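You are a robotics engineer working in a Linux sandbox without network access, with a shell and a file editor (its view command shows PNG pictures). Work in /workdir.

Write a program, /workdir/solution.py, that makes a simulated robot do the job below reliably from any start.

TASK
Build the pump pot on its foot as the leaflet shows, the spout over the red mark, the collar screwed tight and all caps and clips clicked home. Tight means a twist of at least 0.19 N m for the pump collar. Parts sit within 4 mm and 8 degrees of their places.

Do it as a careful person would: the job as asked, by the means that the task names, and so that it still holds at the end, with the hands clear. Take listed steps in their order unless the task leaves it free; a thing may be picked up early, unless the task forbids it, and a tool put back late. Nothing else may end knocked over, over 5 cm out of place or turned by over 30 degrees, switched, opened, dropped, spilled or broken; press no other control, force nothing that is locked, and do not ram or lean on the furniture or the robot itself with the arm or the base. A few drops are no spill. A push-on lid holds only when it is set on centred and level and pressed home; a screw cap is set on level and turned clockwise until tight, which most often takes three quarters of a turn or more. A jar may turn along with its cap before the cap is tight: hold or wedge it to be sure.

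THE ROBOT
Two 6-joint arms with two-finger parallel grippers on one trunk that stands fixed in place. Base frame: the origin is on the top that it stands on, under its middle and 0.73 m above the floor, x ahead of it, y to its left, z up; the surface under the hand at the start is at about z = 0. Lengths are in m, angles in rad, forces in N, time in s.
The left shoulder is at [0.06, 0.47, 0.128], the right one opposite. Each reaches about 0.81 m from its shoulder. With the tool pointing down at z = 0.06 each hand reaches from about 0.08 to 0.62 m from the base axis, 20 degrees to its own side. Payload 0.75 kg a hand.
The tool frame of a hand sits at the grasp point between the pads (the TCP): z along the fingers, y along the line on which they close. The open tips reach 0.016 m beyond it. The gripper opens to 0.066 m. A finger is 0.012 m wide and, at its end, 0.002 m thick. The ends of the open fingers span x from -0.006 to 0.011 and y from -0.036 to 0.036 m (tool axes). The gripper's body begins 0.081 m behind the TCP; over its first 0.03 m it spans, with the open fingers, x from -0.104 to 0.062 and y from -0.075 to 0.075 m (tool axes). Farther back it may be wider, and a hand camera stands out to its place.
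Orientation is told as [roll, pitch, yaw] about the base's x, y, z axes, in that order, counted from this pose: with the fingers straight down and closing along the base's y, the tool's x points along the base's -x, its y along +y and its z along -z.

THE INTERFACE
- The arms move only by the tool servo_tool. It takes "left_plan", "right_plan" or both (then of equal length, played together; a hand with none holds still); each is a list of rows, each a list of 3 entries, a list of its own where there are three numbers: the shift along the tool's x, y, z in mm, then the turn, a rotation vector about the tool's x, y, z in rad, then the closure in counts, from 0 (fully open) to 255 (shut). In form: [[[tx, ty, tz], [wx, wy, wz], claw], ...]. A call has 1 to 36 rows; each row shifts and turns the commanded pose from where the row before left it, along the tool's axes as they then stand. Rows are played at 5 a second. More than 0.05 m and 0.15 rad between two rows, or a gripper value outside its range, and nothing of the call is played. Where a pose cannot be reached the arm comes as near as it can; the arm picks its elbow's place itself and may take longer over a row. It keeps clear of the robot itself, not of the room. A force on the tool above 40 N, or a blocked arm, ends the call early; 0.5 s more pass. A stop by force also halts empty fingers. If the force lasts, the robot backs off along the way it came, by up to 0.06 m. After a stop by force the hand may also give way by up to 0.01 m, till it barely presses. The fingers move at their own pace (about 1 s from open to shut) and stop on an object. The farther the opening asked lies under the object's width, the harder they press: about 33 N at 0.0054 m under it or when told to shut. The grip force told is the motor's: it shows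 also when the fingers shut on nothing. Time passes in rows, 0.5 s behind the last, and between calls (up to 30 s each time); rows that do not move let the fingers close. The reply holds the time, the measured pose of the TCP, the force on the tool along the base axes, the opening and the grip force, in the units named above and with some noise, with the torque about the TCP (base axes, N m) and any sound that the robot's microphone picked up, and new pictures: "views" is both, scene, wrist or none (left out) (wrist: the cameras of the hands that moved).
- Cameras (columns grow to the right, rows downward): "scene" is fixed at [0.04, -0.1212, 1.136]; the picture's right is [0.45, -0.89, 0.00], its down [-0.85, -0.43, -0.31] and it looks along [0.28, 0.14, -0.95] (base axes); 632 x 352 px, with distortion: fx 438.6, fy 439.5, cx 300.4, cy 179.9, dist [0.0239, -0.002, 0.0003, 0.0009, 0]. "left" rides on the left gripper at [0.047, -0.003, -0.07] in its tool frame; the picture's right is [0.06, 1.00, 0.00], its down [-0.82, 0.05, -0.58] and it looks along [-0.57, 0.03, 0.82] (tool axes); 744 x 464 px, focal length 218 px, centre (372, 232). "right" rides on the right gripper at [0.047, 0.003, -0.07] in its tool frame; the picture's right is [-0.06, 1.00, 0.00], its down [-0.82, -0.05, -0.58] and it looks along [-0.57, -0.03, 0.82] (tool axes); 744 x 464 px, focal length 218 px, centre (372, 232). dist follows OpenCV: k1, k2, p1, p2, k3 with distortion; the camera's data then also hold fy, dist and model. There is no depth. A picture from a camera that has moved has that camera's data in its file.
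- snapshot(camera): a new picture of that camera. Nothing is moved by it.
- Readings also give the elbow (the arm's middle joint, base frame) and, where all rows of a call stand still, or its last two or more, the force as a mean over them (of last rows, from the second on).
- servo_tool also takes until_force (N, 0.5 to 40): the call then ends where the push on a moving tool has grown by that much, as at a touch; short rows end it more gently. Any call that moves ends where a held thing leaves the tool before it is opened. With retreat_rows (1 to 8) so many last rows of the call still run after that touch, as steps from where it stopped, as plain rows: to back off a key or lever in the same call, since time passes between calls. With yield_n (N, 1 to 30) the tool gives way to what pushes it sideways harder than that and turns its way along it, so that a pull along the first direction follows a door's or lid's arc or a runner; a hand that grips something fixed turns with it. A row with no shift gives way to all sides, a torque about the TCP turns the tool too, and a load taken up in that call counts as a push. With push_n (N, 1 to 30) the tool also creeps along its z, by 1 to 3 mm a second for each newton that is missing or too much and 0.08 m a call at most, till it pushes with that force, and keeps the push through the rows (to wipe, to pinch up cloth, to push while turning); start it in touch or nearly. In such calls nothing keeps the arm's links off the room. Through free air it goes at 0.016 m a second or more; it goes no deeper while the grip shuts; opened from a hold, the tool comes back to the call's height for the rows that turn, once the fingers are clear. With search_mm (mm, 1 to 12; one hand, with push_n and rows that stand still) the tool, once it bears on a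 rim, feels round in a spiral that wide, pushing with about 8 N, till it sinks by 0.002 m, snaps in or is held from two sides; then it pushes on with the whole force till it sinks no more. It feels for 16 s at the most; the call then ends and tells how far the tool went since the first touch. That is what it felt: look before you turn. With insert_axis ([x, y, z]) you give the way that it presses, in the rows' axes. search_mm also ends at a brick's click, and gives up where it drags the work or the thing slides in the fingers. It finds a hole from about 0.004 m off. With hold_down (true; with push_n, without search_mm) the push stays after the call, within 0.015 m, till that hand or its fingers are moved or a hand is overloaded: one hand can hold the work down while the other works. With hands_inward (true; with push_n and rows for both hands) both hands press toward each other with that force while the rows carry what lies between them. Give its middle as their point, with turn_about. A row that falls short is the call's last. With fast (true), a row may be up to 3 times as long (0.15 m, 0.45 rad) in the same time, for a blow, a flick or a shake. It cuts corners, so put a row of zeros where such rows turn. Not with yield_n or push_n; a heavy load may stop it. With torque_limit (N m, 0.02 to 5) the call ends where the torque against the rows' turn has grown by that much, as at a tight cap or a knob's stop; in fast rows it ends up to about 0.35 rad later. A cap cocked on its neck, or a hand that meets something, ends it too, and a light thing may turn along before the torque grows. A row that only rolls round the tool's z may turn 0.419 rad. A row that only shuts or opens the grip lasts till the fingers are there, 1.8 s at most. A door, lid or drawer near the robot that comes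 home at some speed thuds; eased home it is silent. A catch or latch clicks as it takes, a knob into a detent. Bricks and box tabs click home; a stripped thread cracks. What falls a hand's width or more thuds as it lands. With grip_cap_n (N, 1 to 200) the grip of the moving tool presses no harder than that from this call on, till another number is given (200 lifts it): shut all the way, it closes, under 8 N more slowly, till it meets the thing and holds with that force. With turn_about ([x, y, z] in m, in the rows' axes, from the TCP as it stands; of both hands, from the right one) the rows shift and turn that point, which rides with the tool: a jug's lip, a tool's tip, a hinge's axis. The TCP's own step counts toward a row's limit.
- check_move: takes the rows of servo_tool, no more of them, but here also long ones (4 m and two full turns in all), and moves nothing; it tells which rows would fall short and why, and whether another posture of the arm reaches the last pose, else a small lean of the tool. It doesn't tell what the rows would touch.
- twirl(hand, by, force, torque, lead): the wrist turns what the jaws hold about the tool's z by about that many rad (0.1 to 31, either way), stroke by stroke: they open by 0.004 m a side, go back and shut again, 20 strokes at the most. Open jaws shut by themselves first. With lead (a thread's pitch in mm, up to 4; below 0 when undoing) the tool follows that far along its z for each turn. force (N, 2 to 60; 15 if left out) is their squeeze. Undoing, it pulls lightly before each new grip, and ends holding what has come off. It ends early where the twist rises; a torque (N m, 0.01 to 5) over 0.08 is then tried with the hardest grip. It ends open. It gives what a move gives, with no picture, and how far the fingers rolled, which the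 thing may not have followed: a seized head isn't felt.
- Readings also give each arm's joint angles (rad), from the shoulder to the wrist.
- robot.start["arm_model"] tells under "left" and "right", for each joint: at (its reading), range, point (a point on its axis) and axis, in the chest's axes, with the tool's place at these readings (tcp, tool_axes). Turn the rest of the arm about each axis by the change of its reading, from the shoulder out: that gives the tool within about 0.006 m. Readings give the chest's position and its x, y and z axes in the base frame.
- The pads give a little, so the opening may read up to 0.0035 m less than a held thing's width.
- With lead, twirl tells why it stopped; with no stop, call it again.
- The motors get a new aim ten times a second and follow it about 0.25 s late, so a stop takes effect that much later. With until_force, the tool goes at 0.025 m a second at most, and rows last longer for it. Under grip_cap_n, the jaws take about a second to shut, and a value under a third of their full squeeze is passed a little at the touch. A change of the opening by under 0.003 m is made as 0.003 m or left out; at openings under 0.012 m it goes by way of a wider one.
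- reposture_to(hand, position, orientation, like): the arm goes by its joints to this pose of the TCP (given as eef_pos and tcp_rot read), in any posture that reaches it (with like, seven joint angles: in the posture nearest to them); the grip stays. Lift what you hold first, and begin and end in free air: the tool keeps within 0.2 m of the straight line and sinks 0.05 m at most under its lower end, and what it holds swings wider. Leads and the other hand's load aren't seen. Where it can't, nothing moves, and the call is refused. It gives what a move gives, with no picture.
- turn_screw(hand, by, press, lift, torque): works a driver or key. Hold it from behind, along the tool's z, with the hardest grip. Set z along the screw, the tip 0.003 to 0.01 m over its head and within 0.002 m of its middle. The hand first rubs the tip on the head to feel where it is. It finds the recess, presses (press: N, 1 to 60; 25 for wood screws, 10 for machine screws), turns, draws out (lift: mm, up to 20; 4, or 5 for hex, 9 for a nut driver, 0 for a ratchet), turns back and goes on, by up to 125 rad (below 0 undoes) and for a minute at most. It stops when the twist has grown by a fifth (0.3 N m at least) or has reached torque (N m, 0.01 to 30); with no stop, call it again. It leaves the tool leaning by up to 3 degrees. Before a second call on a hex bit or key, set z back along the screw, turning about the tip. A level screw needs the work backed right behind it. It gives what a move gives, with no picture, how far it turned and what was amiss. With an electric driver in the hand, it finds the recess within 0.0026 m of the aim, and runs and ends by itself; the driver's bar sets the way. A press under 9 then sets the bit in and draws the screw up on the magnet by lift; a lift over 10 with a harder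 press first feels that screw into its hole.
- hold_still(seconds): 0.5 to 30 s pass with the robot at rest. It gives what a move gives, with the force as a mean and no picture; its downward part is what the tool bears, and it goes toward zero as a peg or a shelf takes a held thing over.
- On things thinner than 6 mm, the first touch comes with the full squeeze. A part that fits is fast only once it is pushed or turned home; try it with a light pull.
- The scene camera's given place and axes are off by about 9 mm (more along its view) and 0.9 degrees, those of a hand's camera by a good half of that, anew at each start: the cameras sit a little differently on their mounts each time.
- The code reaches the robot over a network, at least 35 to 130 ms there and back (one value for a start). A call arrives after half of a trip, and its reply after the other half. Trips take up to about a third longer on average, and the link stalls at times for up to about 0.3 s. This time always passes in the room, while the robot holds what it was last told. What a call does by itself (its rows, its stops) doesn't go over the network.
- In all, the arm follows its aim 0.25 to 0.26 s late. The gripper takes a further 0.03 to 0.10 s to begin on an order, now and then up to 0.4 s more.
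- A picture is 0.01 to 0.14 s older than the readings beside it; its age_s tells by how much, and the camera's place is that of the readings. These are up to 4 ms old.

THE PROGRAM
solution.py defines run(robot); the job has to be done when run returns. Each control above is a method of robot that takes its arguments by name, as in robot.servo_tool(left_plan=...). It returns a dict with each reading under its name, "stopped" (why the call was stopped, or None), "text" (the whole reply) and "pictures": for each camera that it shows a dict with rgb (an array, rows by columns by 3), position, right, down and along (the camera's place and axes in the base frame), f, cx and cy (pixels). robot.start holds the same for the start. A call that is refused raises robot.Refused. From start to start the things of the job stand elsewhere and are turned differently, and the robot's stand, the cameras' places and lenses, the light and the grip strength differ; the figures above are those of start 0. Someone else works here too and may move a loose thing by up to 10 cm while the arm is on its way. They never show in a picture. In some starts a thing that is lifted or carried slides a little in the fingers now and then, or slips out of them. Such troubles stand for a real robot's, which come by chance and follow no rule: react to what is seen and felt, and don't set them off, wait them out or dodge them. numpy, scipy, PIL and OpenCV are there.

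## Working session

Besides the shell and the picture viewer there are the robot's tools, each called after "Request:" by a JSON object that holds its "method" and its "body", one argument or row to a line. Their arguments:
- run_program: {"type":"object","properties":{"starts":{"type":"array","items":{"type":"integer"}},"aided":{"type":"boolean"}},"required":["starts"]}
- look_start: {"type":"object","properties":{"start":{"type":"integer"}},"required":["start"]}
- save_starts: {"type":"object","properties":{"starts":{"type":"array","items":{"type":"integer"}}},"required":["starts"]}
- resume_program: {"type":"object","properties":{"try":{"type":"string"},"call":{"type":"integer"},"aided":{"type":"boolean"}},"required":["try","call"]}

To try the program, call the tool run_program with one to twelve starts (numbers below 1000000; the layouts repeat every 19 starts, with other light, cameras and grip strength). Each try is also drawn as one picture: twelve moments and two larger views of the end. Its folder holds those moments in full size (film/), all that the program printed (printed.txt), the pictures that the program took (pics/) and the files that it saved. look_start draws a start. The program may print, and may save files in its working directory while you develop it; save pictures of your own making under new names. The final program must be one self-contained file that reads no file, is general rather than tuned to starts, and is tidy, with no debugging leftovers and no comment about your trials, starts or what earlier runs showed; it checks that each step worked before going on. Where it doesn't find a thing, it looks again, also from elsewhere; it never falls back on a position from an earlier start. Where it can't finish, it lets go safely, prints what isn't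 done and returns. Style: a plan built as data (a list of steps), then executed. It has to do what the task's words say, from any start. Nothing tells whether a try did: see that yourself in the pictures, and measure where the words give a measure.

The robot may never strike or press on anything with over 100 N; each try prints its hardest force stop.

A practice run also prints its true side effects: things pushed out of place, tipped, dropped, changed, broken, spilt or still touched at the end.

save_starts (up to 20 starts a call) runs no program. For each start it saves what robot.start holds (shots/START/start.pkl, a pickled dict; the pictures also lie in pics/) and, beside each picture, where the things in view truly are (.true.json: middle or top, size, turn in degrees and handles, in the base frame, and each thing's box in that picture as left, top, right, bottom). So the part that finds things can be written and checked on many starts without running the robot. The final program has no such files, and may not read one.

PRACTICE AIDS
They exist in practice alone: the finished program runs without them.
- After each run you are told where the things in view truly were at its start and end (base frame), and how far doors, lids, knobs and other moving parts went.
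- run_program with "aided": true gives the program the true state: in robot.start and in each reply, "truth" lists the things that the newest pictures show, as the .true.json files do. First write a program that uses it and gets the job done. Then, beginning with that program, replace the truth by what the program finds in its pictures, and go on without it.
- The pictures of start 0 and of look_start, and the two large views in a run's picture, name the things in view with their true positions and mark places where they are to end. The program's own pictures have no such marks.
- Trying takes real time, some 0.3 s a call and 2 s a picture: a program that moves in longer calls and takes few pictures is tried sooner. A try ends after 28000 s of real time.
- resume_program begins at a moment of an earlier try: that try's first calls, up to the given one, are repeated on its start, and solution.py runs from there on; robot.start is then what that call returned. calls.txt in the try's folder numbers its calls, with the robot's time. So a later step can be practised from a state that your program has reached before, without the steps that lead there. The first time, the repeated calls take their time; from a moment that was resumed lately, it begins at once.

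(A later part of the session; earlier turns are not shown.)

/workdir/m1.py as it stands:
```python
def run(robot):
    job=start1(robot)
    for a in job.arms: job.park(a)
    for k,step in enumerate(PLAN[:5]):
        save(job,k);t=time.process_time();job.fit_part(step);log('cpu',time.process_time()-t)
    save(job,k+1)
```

```bash
cd /workdir; wc -l src/*.py m1.py mk
```

```text
   85 src/dbg.py
  199 src/s1_geom.py
   93 src/s2_parts.py
  159 src/s3_see.py
  186 src/s4_arm.py
  171 src/s5_plan.py
  162 src/s7_job.py
    6 m1.py
    3 mk
 1064 total
```

```bash
cd /workdir; cat src/s1_geom.py src/s2_parts.py
```

```text
"""Builds the pump pot on its foot, in the order of the leaflet.

The arms first look over the table; the parts that they see also calibrate the arms and their cameras.
Then the steps of PLAN are carried out: each part is found, taken, measured in the hand, set in its place
and checked there. Poses are 4 x 4 matrices in the base frame; lengths are in m, those of shapes in mm.
"""
from dataclasses import dataclass, field

import cv2
import numpy as np
from scipy.spatial import ConvexHull
from scipy.spatial.transform import Rotation

UP = np.array([0.0, 0.0, 1.0])
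X, Y, Z = 0, 1, 2
RANDOM = np.random.default_rng(0)


class Trouble(Exception):
    """Something did not go as meant."""


# ---------------------------------------------------------------- geometry

def norm(v):
    return np.sqrt((v * v).sum(-1))


def unit(v):
    return v / np.maximum(norm(v), 1e-12)[..., None]


def pose(rotation=np.eye(3), position=(0, 0, 0)):
    T = np.eye(4)
    T[:3, :3], T[:3, 3] = rotation, position
    return T


def shift(x=0.0, y=0.0, z=0.0):
    return pose(position=(x, y, z))


def turn(axis, angle):
    """The turn about one of the axes X, Y, Z; an array of angles gives an array of poses."""
    i, j = (axis + 1) % 3, (axis + 2) % 3
    T = np.zeros(np.shape(angle) + (4, 4))
    T[..., axis, axis] = T[..., 3, 3] = 1
    T[..., i, i] = T[..., j, j] = np.cos(angle)
    T[..., j, i] = np.sin(angle)
    T[..., i, j] = -T[..., j, i]
    return T


def inv(T):
    return np.linalg.inv(T)


def apply(T, points):
    return points @ T[:3, :3].T + T[:3, 3]


def twist(x):
    """The pose of a rotation vector and a shift, given as six numbers."""
    return pose(Rotation.from_rotvec(x[:3]).as_matrix(), x[3:])


def untwist(T):
    return np.r_[Rotation.from_matrix(T[:3, :3]).as_rotvec(), T[:3, 3]]


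def tilt_of(T):
    return np.arccos(np.clip(T[2, 2], -1, 1))


def yaw_of(T):
    return np.arctan2(T[1, 0] - T[0, 1], T[0, 0] + T[1, 1])


def wrap(angle):
    return (angle + np.pi) % (2 * np.pi) - np.pi


# ---------------------------------------------------------------- shapes

def box(x0, x1, y0, y1, z0, z1):
    return [(x, y, z) for x in (x0, x1) for y in (y0, y1) for z in (z0, z1)]


def prism(outline, half_width):
    return [(x, y, z) for x in (-half_width, half_width) for y, z in outline]


class Shape:
    """A profile of (r, z) points, anticlockwise, turned about z, and convex blocks given by their corners."""

    def __init__(self, profile=(), blocks=()):
        self.profile = np.array(profile, float).reshape(-1, 2) / 1000
        self.sides = np.roll(self.profile, -1, 0) - self.profile
        self.normals = unit(self.sides[:, ::-1] * [1, -1])
        self.blocks = [np.array(corners, float) / 1000 for corners in blocks]
        self.planes, self.lines = [], []
        for corners in self.blocks:
            hull = ConvexHull(corners)
            self.planes.append(np.unique(hull.equations.round(6), axis=0))
            for face, neighbours in enumerate(hull.neighbors):
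                for k, other in enumerate(neighbours):
                    n0, n1 = hull.equations[[face, other], :3]
                    if other > face and n0 @ n1 < 0.99:
                        self.lines.append((*corners[np.delete(hull.simplices[face], k)], n0, n1))
        self.points = np.vstack(self.blocks + [self.wire(0.022)])
        self.low, self.high = self.points.min(0), self.points.max(0)
        self.middle = (self.low + self.high) / 2
        self.radius = norm(self.points - self.middle).max()

    def wire(self, step):
        """Points spread over the turned surface and along the edges of the blocks."""
        points = [np.linspace(a, b, int(norm(b - a) / step) + 2) for a, b, _, _ in self.lines]
        for start, side in zip(self.profile, self.sides):
            for r, z in np.linspace(start, start + side, int(norm(side) / step) + 1, endpoint=False):
                angles = np.linspace(0, 2 * np.pi, 4 * int(1.6 * r / step + 1.6), endpoint=False)
                points.append(np.c_[r * np.cos(angles), r * np.sin(angles), z + 0 * angles])
        return np.vstack(points)

    def distance(self, points):
        """How far the points lie outside the shape."""
        nearest = np.full(len(points), np.inf)
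        if len(self.profile):
            r = np.hypot(points[:, :1], points[:, 1:2]) - self.profile[:, 0]
            z = points[:, 2:] - self.profile[:, 1]
            dr, dz = self.sides.T
            along = np.clip((r * dr + z * dz) / (dr * dr + dz * dz), 0, 1)
            crossed = ((z < 0) != (z < dz)) & ((r * dz < z * dr) == (dz > 0))
            nearest = np.hypot(r - along * dr, z - along * dz).min(1) * (1 - 2 * (crossed.sum(1) % 2))
        for planes in self.planes:
            beyond = points @ planes[:, :3].T + planes[:, 3]
            nearest = np.minimum(nearest, beyond.max(1))
        return nearest

    def hides(self, eye, points):
        """Which of the points the shape hides from the eye."""
        rays = points - eye
        hidden = np.zeros(len(points), bool)
        if len(self.profile):
            a, b = self.normals.T
            c = (self.normals * self.profile).sum(1) - b * eye[2]
            e = b * rays[:, 2:]
            square = a * a * (rays[:, :2] ** 2).sum(1)[:, None] - e * e
            square = np.where(abs(square) < 1e-16, 1e-16, square)
            linear = a * a * (rays[:, :2] @ eye[:2])[:, None] + c * e
            root = linear ** 2 - square * (a * a * (eye[:2] @ eye[:2]) - c * c)
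            for sign in (-1, 1):
                t = (sign * np.sqrt(np.maximum(root, 0)) - linear) / square
                r = np.hypot(eye[0] + t * rays[:, :1], eye[1] + t * rays[:, 1:2]) - self.profile[:, 0]
                z = eye[2] + t * rays[:, 2:] - self.profile[:, 1]
                along = (r * self.sides[:, 0] + z * self.sides[:, 1]) / (self.sides ** 2).sum(1)
                on_side = (root > -1e-16) & (along >= 0) & (along <= 1) & (abs(r * a + z * b) < 1e-5)
                hidden |= (on_side & (t > 0) & (t < 1)).any(1)
        for planes in self.planes:
            slope = rays @ planes[:, :3].T
            t = -(planes[:, :3] @ eye + planes[:, 3]) / np.where(abs(slope) < 1e-12, 1e-12, slope)
            hidden |= np.where(slope < 0, t, 0).max(1, initial=0) < np.where(slope >= 0, t, 1).min(1, initial=1)
        return hidden

    def edges(self, eye, step):
        """Points on the edges that the eye sees, their tangents and normals, and which lie on the outline."""
        found = []

        def add(points, *vectors):
            found.append([points] + [np.broadcast_to(v, points.shape) for v in vectors])

        def shares(length):
            count = int(length / step + 0.6)
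            return (np.arange(count)[:, None] + 0.5) / max(count, 1)

        away, bearing = np.hypot(eye[0], eye[1]), np.arctan2(eye[1], eye[0])
        for i, (r, z) in enumerate(self.profile):
            n0, n1, side = self.normals[i - 1], self.normals[i], self.sides[i]
            if r > 0:
                angles = bearing + np.linspace(0, 2 * np.pi, int(2 * np.pi * r / step) + 6, endpoint=False)
                out = np.c_[np.cos(angles), np.sin(angles), 0 * angles]
                add(out * r + UP * z, out[:, [1, 0, 2]] * [-1, 1, 0], out * n0[0] + UP * n0[1],
                    out * n1[0] + UP * n1[1])
            grazing = n1[0] * r - n1[1] * (eye[2] - z)
            if abs(grazing) < abs(n1[0]) * away and r + side[0] / 2 > 0:
                line = self.profile[i] + shares(norm(side)) * side
                for sign in (-1, 1):
                    angle = bearing + sign * np.arccos(grazing / n1[0] / away)
                    out = np.array([np.cos(angle), np.sin(angle), 0])
                    normal, lean = out * n1[0] + UP * n1[1], unit(eye - out * r - UP * z) * 0.3
                    add(line[:, :1] * out + line[:, 1:] * UP, unit(out * side[0] + UP * side[1]),
                        normal + lean, normal - lean)
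        for a, b, n0, n1 in self.lines:
            add(a + shares(norm(b - a)) * (b - a), unit(b - a), n0, n1)
        points, tangents, n0, n1 = (np.concatenate(column) for column in zip(*found))
        facing0, facing1 = ((n * (eye - points)).sum(1) > 0 for n in (n0, n1))
        normals, outline = unit(n0 + n1), facing0 != facing1
        keep = outline | (facing0 & ((n0 * n1).sum(1) < 0.85))
        keep[keep] = ~self.hides(eye, points[keep] + normals[keep] * 2e-4)
        return points[keep], tangents[keep], normals[keep], outline[keep]


# ---------------------------------------------------------------- the parts

PAD = np.array([0.003, 0.0, 0.012])     # the point of the tool, just behind the fingertips, that a pinch is made at
FULL_OPEN = 0.0659


@dataclass
class Part:
    """A thing on the table. It stands on z = 0 of its own frame as it will stand in the pot."""
    shape: Shape
    colour: str
    pinches: tuple = ()     # (pose in the part with y along the closing line, width, pitches about that line)
    spins: int = 24         # in how many directions about its z it can be pinched
    keyed: bool = False     # whether its turn about z matters in the pot
    squeeze: float = 200.0

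    def __post_init__(self):
        spun = turn(Z, np.arange(self.spins) * 2 * np.pi / self.spins)
        kinds = [(at, width, pitch) for at, width, pitches in self.pinches for pitch in np.radians(pitches)]
        self.grasps = np.array([spun @ at @ turn(Y, np.pi + pitch) @ shift(*-PAD) for at, _, pitch in kinds])
        self.widths = np.array([width for _, width, _ in kinds])
        self.pitches = np.array([pitch for _, _, pitch in kinds])


def across(z, diameter, most=45):
    return [(shift(z=z / 1000), diameter / 1000, range(-most, most + 1, 15))]


def by_wall(z, radius, most=45):
    return [(shift(0, side * radius / 1000, z / 1000), 0.003, range(-most, most + 1, 15)) for side in (-1, 1)]


def hoop(inner, outer, height):
    return [(inner, 0), (outer, 0), (outer, height - 0.9), (outer - 0.7, height), (inner, height)]


def mirrored(*blocks):
    return [[(side * x, y, z) for x, y, z in block] for block in blocks for side in (-1, 1)]


FOOT = Shape([(0, 0), (60, 0), (60, 6.5), (59.2, 7.6), (12, 7.6), (12, 13), (10.5, 14.5), (4.9, 14.5), (4.9, 29.7),
              (3.5, 31.5), (0, 31.5)], [[(x, y, z) for x, y in ((-11, -58), (11, -58), (0, -72)) for z in (0, 8)]])
PAN = Shape([(5.5, 0), (57.5, 0), (57.5, 27.2), (56, 27.2), (54.7, 25.9), (54.7, 3), (5.5, 3)])
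LINER = Shape([(0, 0), (20.9, 0), (32.6, 8.4), (40.9, 17.6), (43.8, 29.4), (43.8, 85), (40.9, 97.6), (33.8, 107.6),
               (21, 112.4), (21, 132.5), (17.1, 132.5), (17.1, 107.6), (0, 107.6)])
SHOULDER = Shape([(55, 0), (58, 0), (58, 19.3), (56.4, 22.5), (28.2, 22.5), (28.2, 82.2), (25.9, 82.2), (25.9, 22.5),
                  (21.2, 22.5), (21.2, 19.5), (55, 19.5)],
                 mirrored(box(7.8, 10.7, -52.4, -31.1, 22.5, 31.2), box(35.7, 39, -10.5, 10.5, 22.5, 34.8),
                          box(49.1, 52.4, -10.5, 10.5, 22.5, 34.8), box(39, 49.1, 7.8, 10.5, 22.5, 34.8),
                          box(39, 49.1, -10.5, -7.8, 22.5, 34.8)))
RISER = Shape([(0, 0), (4, 0), (4, 104.7), (12.7, 104.7), (16, 108.1), (16, 119.1), (23.3, 119.1), (23.3, 132.2),
               (22.4, 133), (0, 133)])
SPOUT = Shape(blocks=[prism([(26.7, 0), (26.7, 18.5), (-12, 18.5), (-26.7, 7.1), (-26.7, 0)], 6.7)])
BELLOWS = Shape([(11.9, 0), (23, 0), (24.5, 1.5), (24.5, 25.5), (23.6, 27.7), (13.4, 27.7), (11.9, 26)])
PLATE = Shape([(0, 0), (24.7, 0), (24.7, 3.7), (15, 3.7), (15, 26.1), (13.5, 27.7), (0, 27.7)])
COLLAR = Shape([(29, 0), (31.9, 0), (31.9, 8.7), (27.9, 11.2), (27.9, 21.3), (15.6, 21.3), (15.6, 19), (26, 19),
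                (29, 9)])
PRESS_CAP = Shape([(0, 0), (20.9, 0), (20.9, 11.4), (18.4, 13.7), (0, 13.7)])
HANDLE = Shape(blocks=mirrored(box(39.4, 48.9, -6.1, 6.1, 0, 115.6))
               + [prism([(-6.1, 115.6), (6.1, 115.6), (6.1, 126), (4.1, 128), (-4.1, 128), (-6.1, 126)], 48.9)])
HOLDER = Shape(blocks=[box(-57.9, 57.9, -19.8, 19.8, 0, 7)]
               + mirrored(box(30.3, 57.9, 8.3, 17.7, 7, 33), box(30.3, 57.9, -17.7, -8.3, 7, 33)))
STAND = Shape([(0, 0), (35.6, 0), (35.6, 7.5), (34.6, 8.5), (11, 8.5), (11, 68.3), (10, 69.3), (6.6, 69.3),
               (4.6, 67.3), (4.6, 8.5), (0, 8.5)])

SPOUT_PINCHES = [(shift(0, y, 0.0145) @ turn(Z, side * np.pi / 2), 0.0134, range(-45, 46, 15))
                 for y in (0.0, -0.008) for side in (-1, 1)]
SPOUT_PINCHES += [(shift(0, 0, 0.005) @ turn(Z, half), 0.0534, range(-75, 76, 5)) for half in (0, np.pi)]

PARTS = {
    "foot": Part(FOOT, "black", keyed=True),
    "ball ring": Part(Shape(hoop(12.6, 28, 7.4)), "yellow", across(6.5, 56, 30)),
    "bottom pan": Part(PAN, "cream", by_wall(14, 56.1, 30)),
    "pivot cap": Part(Shape(hoop(0, 8.9, 15.2)), "gold", across(9, 18)),
    "liner seat": Part(Shape([(9.7, 0), (29, 0), (29, 22.2), (9.7, 17.2)]), "orange", across(14, 58)),
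    "glass liner": Part(LINER, "metal", across(121, 42)),
    "steel jacket": Part(Shape([(53, 0), (54, 0), (54, 130), (53, 130)]), "metal", by_wall(114, 53.5, 60)),
    "trim band": Part(Shape(hoop(55, 58.2, 15.5)), "red", by_wall(12.5, 56.6, 30)),
    "neck seal": Part(Shape(hoop(22.4, 27.6, 7.8)), "blue", across(6.5, 55.2, 30), squeeze=4),
    "shoulder": Part(SHOULDER, "cream", across(66, 56.4), keyed=True),
    "riser tube": Part(RISER, "black", across(127, 46.6, 90)),
    "spout": Part(SPOUT, "black", SPOUT_PINCHES, spins=1, keyed=True),
    "bellows": Part(BELLOWS, "white", across(23, 49), squeeze=6),
    "spring": Part(Shape(hoop(9, 11, 27)), "metal", across(21, 22), squeeze=10),
    "push plate": Part(PLATE, "tan", across(20, 30)),
    "collar": Part(COLLAR, "black", across(16.5, 56, 30)),
    "press cap": Part(PRESS_CAP, "red", across(7.5, 41.8)),
    "handle": Part(HANDLE, "black", across(121, 12.2, 60), spins=2),
    "handle holder": Part(HOLDER, "tan", keyed=True),
    "riser stand": Part(STAND, "metal"),
}
```

```bash
cd /workdir; cat src/s3_see.py src/s4_arm.py
```

```text
# ---------------------------------------------------------------- pictures

def fingertips(width):
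    """The front half of the two fingers, in the tool's frame."""
    half = width * 500
    return Shape(blocks=[[(x, side * half, 16) for x in (-2.1, 8.3)]
                         + [(x, side * (half + y), -32) for x in (-16.6, 17.9) for y in (3.4, 21)] for side in (-1, 1)])


def finger_backs(width):
    half = width * 500
    return Shape(blocks=[[(x, side * (half + y), z) for z, xs, ys in ((-30, (-17, 18), (2.5, 22)),
                                                                      (-52, (-28, 29), (4.5, 29)),
                                                                      (-62, (-28, 29), (5, 29)))
                          for x in xs for y in ys] for side in (-1, 1)])


class View:
    """A picture, the pose T of its camera, and the pixels that the robot itself leaves free."""

    def __init__(self, picture):
        rgb, self.f = picture["rgb"], picture["f"]
        self.centre = np.array([picture["cx"], picture["cy"]]) - 0.5
        if "dist" in picture:
            given, wanted = (np.array([[self.f, 0, self.centre[0]], [0, fy, self.centre[1]], [0, 0, 1]])
                             for fy in (picture["fy"], self.f))
            rgb = cv2.undistort(rgb, given, np.array(picture["dist"]), None, wanted)
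        self.rgb = rgb
        axes = np.c_[picture["right"], picture["down"], picture["along"]]
        self.T = self.told = pose(Rotation.from_matrix(axes).as_matrix(), picture["position"])
        self.free = np.zeros(rgb.shape[:2], np.uint8)
        self.free[4:-4, 4:-4] = 1
        self.own = []       # (shape, pose) of the fingers next to the camera

    def pixels(self, local):
        return local[..., :2] / np.maximum(local[..., 2:], 1e-3) * self.f + self.centre

    def project(self, points):
        return self.pixels(apply(inv(self.T), points))

    def mask(self, points):
        """Takes the convex hull of the points out of the free pixels."""
        local = apply(inv(self.T), points)
        if (local[:, 2] > 0.004).sum() > 2:
            corners = np.clip(self.pixels(local[local[:, 2] > 0.004]), -3e4, 3e4).astype(np.int32)
            cv2.fillConvexPoly(self.free, cv2.convexHull(corners), 0)

    def sees(self, uv):
        rows, columns = self.free.shape
        return self.free[np.clip(uv[..., 1] + 0.5, 0, rows - 1).astype(int),
                         np.clip(uv[..., 0] + 0.5, 0, columns - 1).astype(int)] > 0

    def outline(self, shape, T, others=(), spacing=3.0):
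        """Where the edges of a shape at T show: points in the base frame, their pixels and normals there."""
        M = inv(self.T) @ T
        eye = inv(M)[:3, 3]
        step = spacing * max(norm(eye - shape.middle), 0.06) / self.f
        points, tangents, normals, rim = shape.edges(eye, step)
        local = apply(M, points)
        uv = self.pixels(local)
        keep = (local[:, 2] > 0.01) & self.sees(uv)
        middle = apply(T, shape.middle) - self.T[:3, 3]
        for other, at in list(others) + self.own:
            there = apply(at, other.middle) - self.T[:3, 3]
            nearest = middle * np.clip(there @ middle / (middle @ middle), 0, 1)
            if keep.any() and norm(there - nearest) < other.radius + shape.radius:
                into = inv(at) @ T
                keep[keep] = ~other.hides(apply(into, eye), apply(into, points[keep] + normals[keep] * 5e-4))
        points, tangents, normals, rim, local, uv = (a[keep] for a in (points, tangents, normals, rim, local, uv))
        across_edge = unit(self.pixels(local + tangents @ M[:3, :3].T * 1e-4) - uv)[:, ::-1] * [1, -1]
        outward = self.pixels(local + normals @ M[:3, :3].T * 1e-4) - uv
        across_edge *= np.where((outward * across_edge).sum(1) < 0, -1, 1)[:, None]
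        return apply(T, points), uv, across_edge, rim

    def sample(self, image, uv):
        flat = uv.reshape(len(uv), -1, 2).astype(np.float32)
        values = cv2.remap(image, flat, None, cv2.INTER_CUBIC, borderMode=cv2.BORDER_REPLICATE)
        return values.reshape(uv.shape[:-1] + image.shape[2:])

    def steps(self, uv, normals, reach):
        """The steps in colour along each normal, every half pixel out to the reach: offsets and strengths."""
        d = np.arange(-reach - 1.25, reach + 1.3, 0.5)
        beside = np.array([-1.3, 0, 1.3])[:, None] * (normals[:, ::-1] * [1, -1])[:, None, None]
        colours = self.sample(self.rgb.astype(np.float32),
                              uv[:, None, None] + d[:, None, None] * normals[:, None, None] + beside).mean(2)
        rise = norm(colours[:, 3:] - colours[:, :-3])
        before, here, after = rise[:, :-2], rise[:, 1:-1], rise[:, 2:]
        peak = (here > before) & (here >= after)
        offsets = d[1:-4] + 0.75 + 0.25 * peak * (before - after) / np.minimum(before - 2 * here + after, -1e-6)
        contrast = here / (6 + 0.1 * colours.mean(2)[:, 2:-3])
        return offsets, peak * contrast ** 2 / (1 + contrast ** 2)

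    def gradients(self, points, normals):
        """How many pixels each edge point moves along its normal for a shift of 1 m along each base axis."""
        local = apply(inv(self.T), points)
        slope = np.c_[normals, -(normals * local[:, :2]).sum(1) / local[:, 2]] * self.f / local[:, 2:]
        return slope @ self.T[:3, :3].T


def nearest_steps(offsets, strengths, blur):
    """For every place along each normal: the step that draws an edge there most, and its strength."""
    count = offsets.shape[1]
    best, drawn, strength = np.zeros(offsets.shape), offsets.copy(), np.zeros(offsets.shape)
    for k in range(-min(int(5 * blur), count - 1), min(int(5 * blur), count - 1) + 1):
        here, there = np.s_[:, max(-k, 0):count - max(k, 0)], np.s_[:, max(k, 0):count + min(k, 0)]
        pull = strengths[there] * np.exp(-0.5 * (k / 2 / blur) ** 2)
        wins = pull > best[here]
        for table, value in ((best, pull), (drawn, offsets[there]), (strength, strengths[there])):
            np.copyto(table[here], value, where=wins)
    return drawn, strength


@dataclass
class Fit:
    T: np.ndarray
    match: float = 0.0      # the share of the edges that the pictures bear out
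    count: int = 0          # how many edge points were in view


def fit(shape, T, views, spread, frame=None, others=()):
    """Moves a shape from T till its edges lie on those of the pictures.

    The spread says how far it may be off: three turns and three shifts in the given frame, or in the base's axes
    about its middle. Many guesses are drawn to the edges together, and the best one is kept.
    """
    frame = pose(position=apply(T, shape.middle)) if frame is None else frame
    spread, state, result = np.array(spread, float), np.zeros(6), Fit(T)
    for guesses, scatter, farthest in ((150, 1.0, 36), (40, 0.3, 10), (1, 0.0, 4), (1, 0.0, 3)):
        moved = frame @ twist(state * spread)
        seen = [(view, *view.outline(shape, moved @ inv(frame) @ T, others, 4.5 if guesses > 1 else 3.0)[:3])
                for view in views]
        seen = [entry for entry in seen if len(entry[1]) > 3]
        if not seen:
            return Fit(T)
        slopes = np.vstack([view.gradients(points, normals) for view, points, _, normals in seen]) @ frame[:3, :3]
        levers = (np.vstack([entry[1] for entry in seen]) - moved[:3, 3]) @ frame[:3, :3]
        J = np.c_[np.cross(levers, slopes), slopes] * spread
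        reach = int(np.clip(2.5 * scatter * np.percentile(norm(J), 90) + 3, 3, farthest))
        offsets, strengths = map(np.vstack, zip(*(view.steps(uv, n, reach) for view, _, uv, n in seen)))
        trust = min(1.0, 60 / len(J))
        tried = RANDOM.normal(0, scatter, (guesses, 6))
        tried[0] = 0
        products, rows = (J[:, :, None] * J[:, None]).reshape(-1, 36), np.arange(len(J))
        for blur in (min(reach / 4, 4.0), min(reach / 5, 2.2), 1.2 if guesses > 1 else 0.8):
            drawn, strength = nearest_steps(offsets, strengths, blur)
            for _ in range(3):
                at = tried @ J.T
                column = np.clip(2 * (at + reach) + 0.5, 0, 4 * reach).astype(int)
                miss = drawn[rows, column] - at
                weight = strength[rows, column] * np.exp(-0.5 * (miss / blur) ** 2)
                score = weight.sum(1) * trust - 0.5 * ((state + tried) ** 2).sum(1)
                gain = trust * 2 / blur ** 2
                tried = tried + np.linalg.solve((weight @ products).reshape(-1, 6, 6) * gain + np.eye(6),
                                                ((weight * miss) @ J * gain - state - tried)[..., None])[..., 0]
        state = state + tried[score.argmax()]
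        result = Fit(frame @ twist(state * spread) @ inv(frame) @ T, weight[score.argmax()].mean(), len(J))
    return result


# ---------------------------------------------------------------- the arms

UPPER_ARM, UPPER_BEND, FOREARM, HAND = np.hypot(0.3, 0.06), np.arctan2(0.06, 0.3), 0.3, 0.2
JOINT_LOW = np.array([-2.9, -1.7, 0.42, -2.9, -1.72, -2.93])
JOINT_HIGH = np.array([2.9, 1.15, 3.0, 2.9, 2.08, 2.93])
STIFFNESS = np.array([170.0, 230.0, 300.0, 60.0, 80.0, 20.0])                       # N m / rad
FRICTION_LAG = np.array([[-3, -24, -6, -5, -4, -3], [2, 9, 6, 6, 3, 3]]) / 1000     # going down, going up
NEAR_ENOUGH = np.array([0.7, 2.0, 1.2, 2.0, 1.5, 4.0]) / 1000
ROLL_PITCH_YAW_ZERO = np.diag([-1.0, 1.0, -1.0])
SPHERE = unit(np.array([p for p in np.ndindex(3, 3, 3) if p != (1, 1, 1)]) - 1.0)


def hand_balls(width):
    """Balls (x, y, z, radius) that fill the hand, with the room that each piece of it is to be given."""
    balls = [(x, y, -0.096, 0.024) for x in (-0.016, 0.016) for y in np.linspace(-0.06, 0.06, 5)]
    balls += [(0.054, 0, -0.078, 0.02), (-0.082, 0, -0.108, 0.037), (-0.045, 0, -0.12, 0.028),
              (0, 0, -0.125, 0.04), (0, 0, -0.165, 0.047), (0, 0, -0.2, 0.047)]
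    for back in (0.002, 0.007, 0.014, 0.024, 0.038, 0.054, 0.07, 0.083):
        inner, outer = 0.07 * back, min(0.44 * back + 0.0005, 0.028)
        radius = (outer - inner) / 2
        low, high = max(-0.0021 - 0.36 * back, -0.029), min(0.0083 + 0.24 * back, 0.026)
        balls += [(x, side * (width / 2 + inner + radius), 0.016 - back, radius + 0.03 * back)
                  for side in (-1, 1) for x in np.linspace(low + radius, high - radius, 3)]
    return np.array(balls)


class Arm:
    """One arm. Its joint angles q are those that it reads; poses are true ones, by way of the calibration."""

    def __init__(self, robot, side):
        self.robot, self.side = robot, side
        self.sign = -1 if side == "left" else 1
        self.shoulder = np.array([0.06, -0.47 * self.sign, 0.128])
        self.home = np.array([0.0, -0.35, 1.75, 0.0, 1.55, 0.0])
        self.errors = np.zeros(17)      # joint offsets, tilt and shift of the base, turn and shift of the camera
        self.mount = None               # the camera in the tool's frame, as the robot tells it
        self.lag = FRICTION_LAG.copy()
        self.read(robot.start)
        self.aim, self.claw, self.squeeze = self.q.copy(), 0, 200.0
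        self.sounds = []

    # ---- kinematics

    def links(self, q):
        """The poses of upper arm, forearm and tool of an arm without errors."""
        q = np.moveaxis(q, -1, 0)
        upper = shift(*self.shoulder) @ turn(Z, self.sign * q[0]) @ turn(Y, q[1])
        fore = upper @ shift(0.06, 0, 0.3) @ turn(Y, q[2])
        wrist = turn(Z, self.sign * q[3]) @ turn(Y, q[4]) @ turn(Z, self.sign * q[5])
        return upper, fore, fore @ shift(z=FOREARM) @ wrist @ shift(z=HAND)

    def solve(self, T, near):
        """The joint angles of an arm without errors, the wrist folded like those near; NaN where out of reach."""
        wrist = T[..., :3, 3] - T[..., :3, 2] * HAND - self.shoulder
        heading = np.arctan2(wrist[..., 1], wrist[..., 0])
        cosine = ((wrist ** 2).sum(-1) - UPPER_ARM ** 2 - FOREARM ** 2) / (2 * UPPER_ARM * FOREARM)
        bend = np.arccos(np.clip(cosine, -1, 1))
        lean = (np.arctan2(norm(wrist[..., :2]), wrist[..., 2])
                - np.arctan2(FOREARM * np.sin(bend), UPPER_ARM + FOREARM * np.cos(bend)))
        M = turn(Y, -lean - bend) @ turn(Z, -heading) @ T
        roll = self.sign * np.arctan2(M[..., 1, 2], M[..., 0, 2])
        spin = self.sign * np.arctan2(M[..., 2, 1], -M[..., 2, 0])
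        folded = np.cos(roll - near[..., 3]) < 0
        q = np.stack([self.sign * heading, lean - UPPER_BEND, bend + UPPER_BEND, wrap(roll + np.pi * folded),
                      np.arccos(np.clip(M[..., 2, 2], -1, 1)) * (1 - 2 * folded), wrap(spin + np.pi * folded)], -1)
        return np.where((abs(cosine) < 1)[..., None], q, np.nan)

    def base(self, errors):
        return shift(*self.shoulder) @ twist(np.r_[errors[6:8], 0, errors[8:11]]) @ shift(*-self.shoulder)

    def tool(self, q=None, errors=None):
        q, errors = self.q if q is None else q, self.errors if errors is None else errors
        return self.base(errors) @ self.links(q + errors[:6])[2]

    def lens(self, errors=None):
        """The camera in the tool's frame."""
        return self.mount @ twist((self.errors if errors is None else errors)[11:])

    def joints(self, T, near=np.zeros(6)):
        """The joint angles that bring the tool to T; NaN where there are none."""
        q = self.solve(inv(self.base(self.errors)) @ T, near) - self.errors[:6]
        return np.where(((q > JOINT_LOW) & (q < JOINT_HIGH)).all(-1)[..., None], q, np.nan)

    def balls(self, q, in_hand):
        """The middles and radii of balls that fill the arm and those given in the tool's frame."""
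        upper, fore, tool = (self.base(self.errors) @ link for link in self.links(q + self.errors[:6]))
        on_upper = np.array([(0, 0, 0.12, 0.05), (0, 0, 0.19, 0.045), (0, 0, 0.25, 0.045), (0, 0, 0.3, 0.05)])
        on_fore = np.c_[np.zeros((6, 2)), np.linspace(0, 0.25, 6), (0.06, 0.05, 0.04, 0.04, 0.045, 0.045)]
        sets = ((upper, on_upper), (fore, on_fore), (tool, in_hand))
        middles = [balls[:, :3] @ np.swapaxes(T[..., :3, :3], -1, -2) + T[..., None, :3, 3] for T, balls in sets]
        return np.concatenate(middles, -2), np.concatenate([balls[:, 3] for _, balls in sets])

    def give(self, point, wrench):
        """How far the aim has to lie beyond the joints for the tool to exert a torque and force at a point."""
        T = self.tool()
        motions = [untwist(shift(*-point) @ self.tool(self.q + step) @ inv(T) @ shift(*point)) / 1e-4
                   for step in np.eye(6) * 1e-4]
        return np.array(motions) @ wrench / STIFFNESS

    # ---- motion

    def read(self, reply):
        rotation = Rotation.from_euler("xyz", reply[self.side + "_tcp_rot"]).as_matrix() @ ROLL_PITCH_YAW_ZERO
        coarse = np.array(reply[self.side + "_joint angles"])[[0, 1, 3, 4, 5, 6]]
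        fine = self.solve(pose(rotation, reply[self.side + "_eef_pos"]), coarse)
        self.q = fine if abs(fine - coarse).max() < 0.03 else coarse
        self.width = reply[self.side + "_width"]
        self.force = np.array(reply[self.side + "_force"])
        self.torque = np.array(reply[self.side + "_ft_torque"])

    def play(self, aims, **options):
        """Sends the motors through a list of joint aims, one row each unless they lie too far apart."""
        poses, last = [self.links(self.aim)[2]], self.aim
        for aim in aims:
            step = abs(aim - last)
            count = int(max(step.sum() / 0.14, step @ [0.8, 0.8, 0.5, 0.2, 0.2, 0] / 0.048)) + 1
            if count > 1 and (abs(untwist(inv(poses[-1]) @ self.links(aim)[2])) < [0.08] * 3 + [0.028] * 3).all():
                count = 1
            poses.extend(self.links(np.linspace(last, aim, count + 1)[1:])[2])
            last = aim
        moves = [untwist(inv(a) @ b) for a, b in zip(poses, poses[1:])]
        rows = [[(move[3:] * 1000).tolist(), move[:3].tolist(), self.claw] for move in moves]
        for first in range(0, len(rows), 36):
            reply = self.robot.servo_tool(**{self.side + "_plan": rows[first:first + 36]}, **options)
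            self.read(reply)
            self.sounds += [line for line in reply["text"].lower().splitlines() if "click" in line]
            if reply["stopped"]:
                self.aim = self.q.copy()
                raise Trouble(f"the {self.side} arm was stopped: {reply['stopped']}")
        self.aim = last
        return reply

    def travel(self, waypoints, pace=1.0):
        """Goes through joint angles, gently at both ends, leading each joint by the lag of its friction."""
        path = np.vstack([np.linspace(a, b, 21)[:-1] for a, b in zip([self.q] + waypoints, waypoints)] + waypoints[-1:])
        tools = self.links(path)[2]
        effort = np.maximum(norm(np.diff(tools[:, :3, 3], axis=0)) / 0.04, norm(np.diff(path, axis=0)) / 0.13) / pace
        done = np.r_[0, np.cumsum(effort + 1e-9)]
        count = int(done[-1] + min(done[-1] * 2, 3)) + 1
        speed = np.minimum(np.minimum(np.arange(count) + 1, np.arange(count, 0, -1) * 0.7), 3)
        marks = np.cumsum(speed) / speed.sum() * done[-1]
        qs = np.array([np.interp(marks, done, column) for column in path.T]).T
        lead, aims = self.aim - self.q, []
        for before, q in zip(np.vstack([self.q, qs]), qs):
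            lead = np.where(abs(q - before) > NEAR_ENOUGH / count, np.where(q > before, self.lag[1], self.lag[0]), lead)
            aims.append(q + lead)
        self.play(aims)

    def reach(self, T):
        q = self.joints(T, self.q)
        if np.isnan(q).any():
            raise Trouble(f"the {self.side} arm cannot reach that far")
        return q

    def glide(self, T, pace=0.5):
        """Moves the tool to T along a straight line."""
        start = self.tool()
        move = untwist(inv(start) @ T)
        count = int(max(norm(move[3:]) / 0.015, norm(move[:3]) / 0.1)) + 1
        qs = [self.reach(start @ twist(move * (k + 1) / count)) for k in range(count)]
        if abs(np.diff([self.q] + qs, axis=0)).max() > 0.8:
            raise Trouble(f"the {self.side} wrist would have to swing round")
        self.travel(qs, pace)

    def nudge(self, T):
        """One small step toward T that learns how far the joints lag."""
        wanted = self.reach(T)
        moving, way = abs(wanted - self.q) > NEAR_ENOUGH, (wanted > self.q).astype(int)
        self.play([np.where(moving, wanted + self.lag[way, range(6)], self.aim)])
        self.lag[way, range(6)] += np.where(moving, 0.45 * np.clip(wanted - self.q, -0.006, 0.006), 0)

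    def settle(self, T, point=PAD, within=0.0005, tries=8):
        """Nudges till a point of the tool lies where it does at T."""
        for attempt in range(tries):
            now = self.tool()
            miss = apply(T, point) - apply(now, point)
            if max(norm(miss * [1, 1, 0.4]), 0.06 * norm(untwist(inv(now) @ T)[:3])) < within * (1 + attempt / 8):
                break
            self.nudge(T)

    def jaws(self, width, squeeze=None):
        self.claw = int(np.clip(round(255 * (1 - width / FULL_OPEN)), 0, 255))
        self.squeeze = self.squeeze if squeeze is None else squeeze
        self.play([self.aim] * (1 if width > 0 or self.squeeze > 100 else 5), grip_cap_n=self.squeeze)
```

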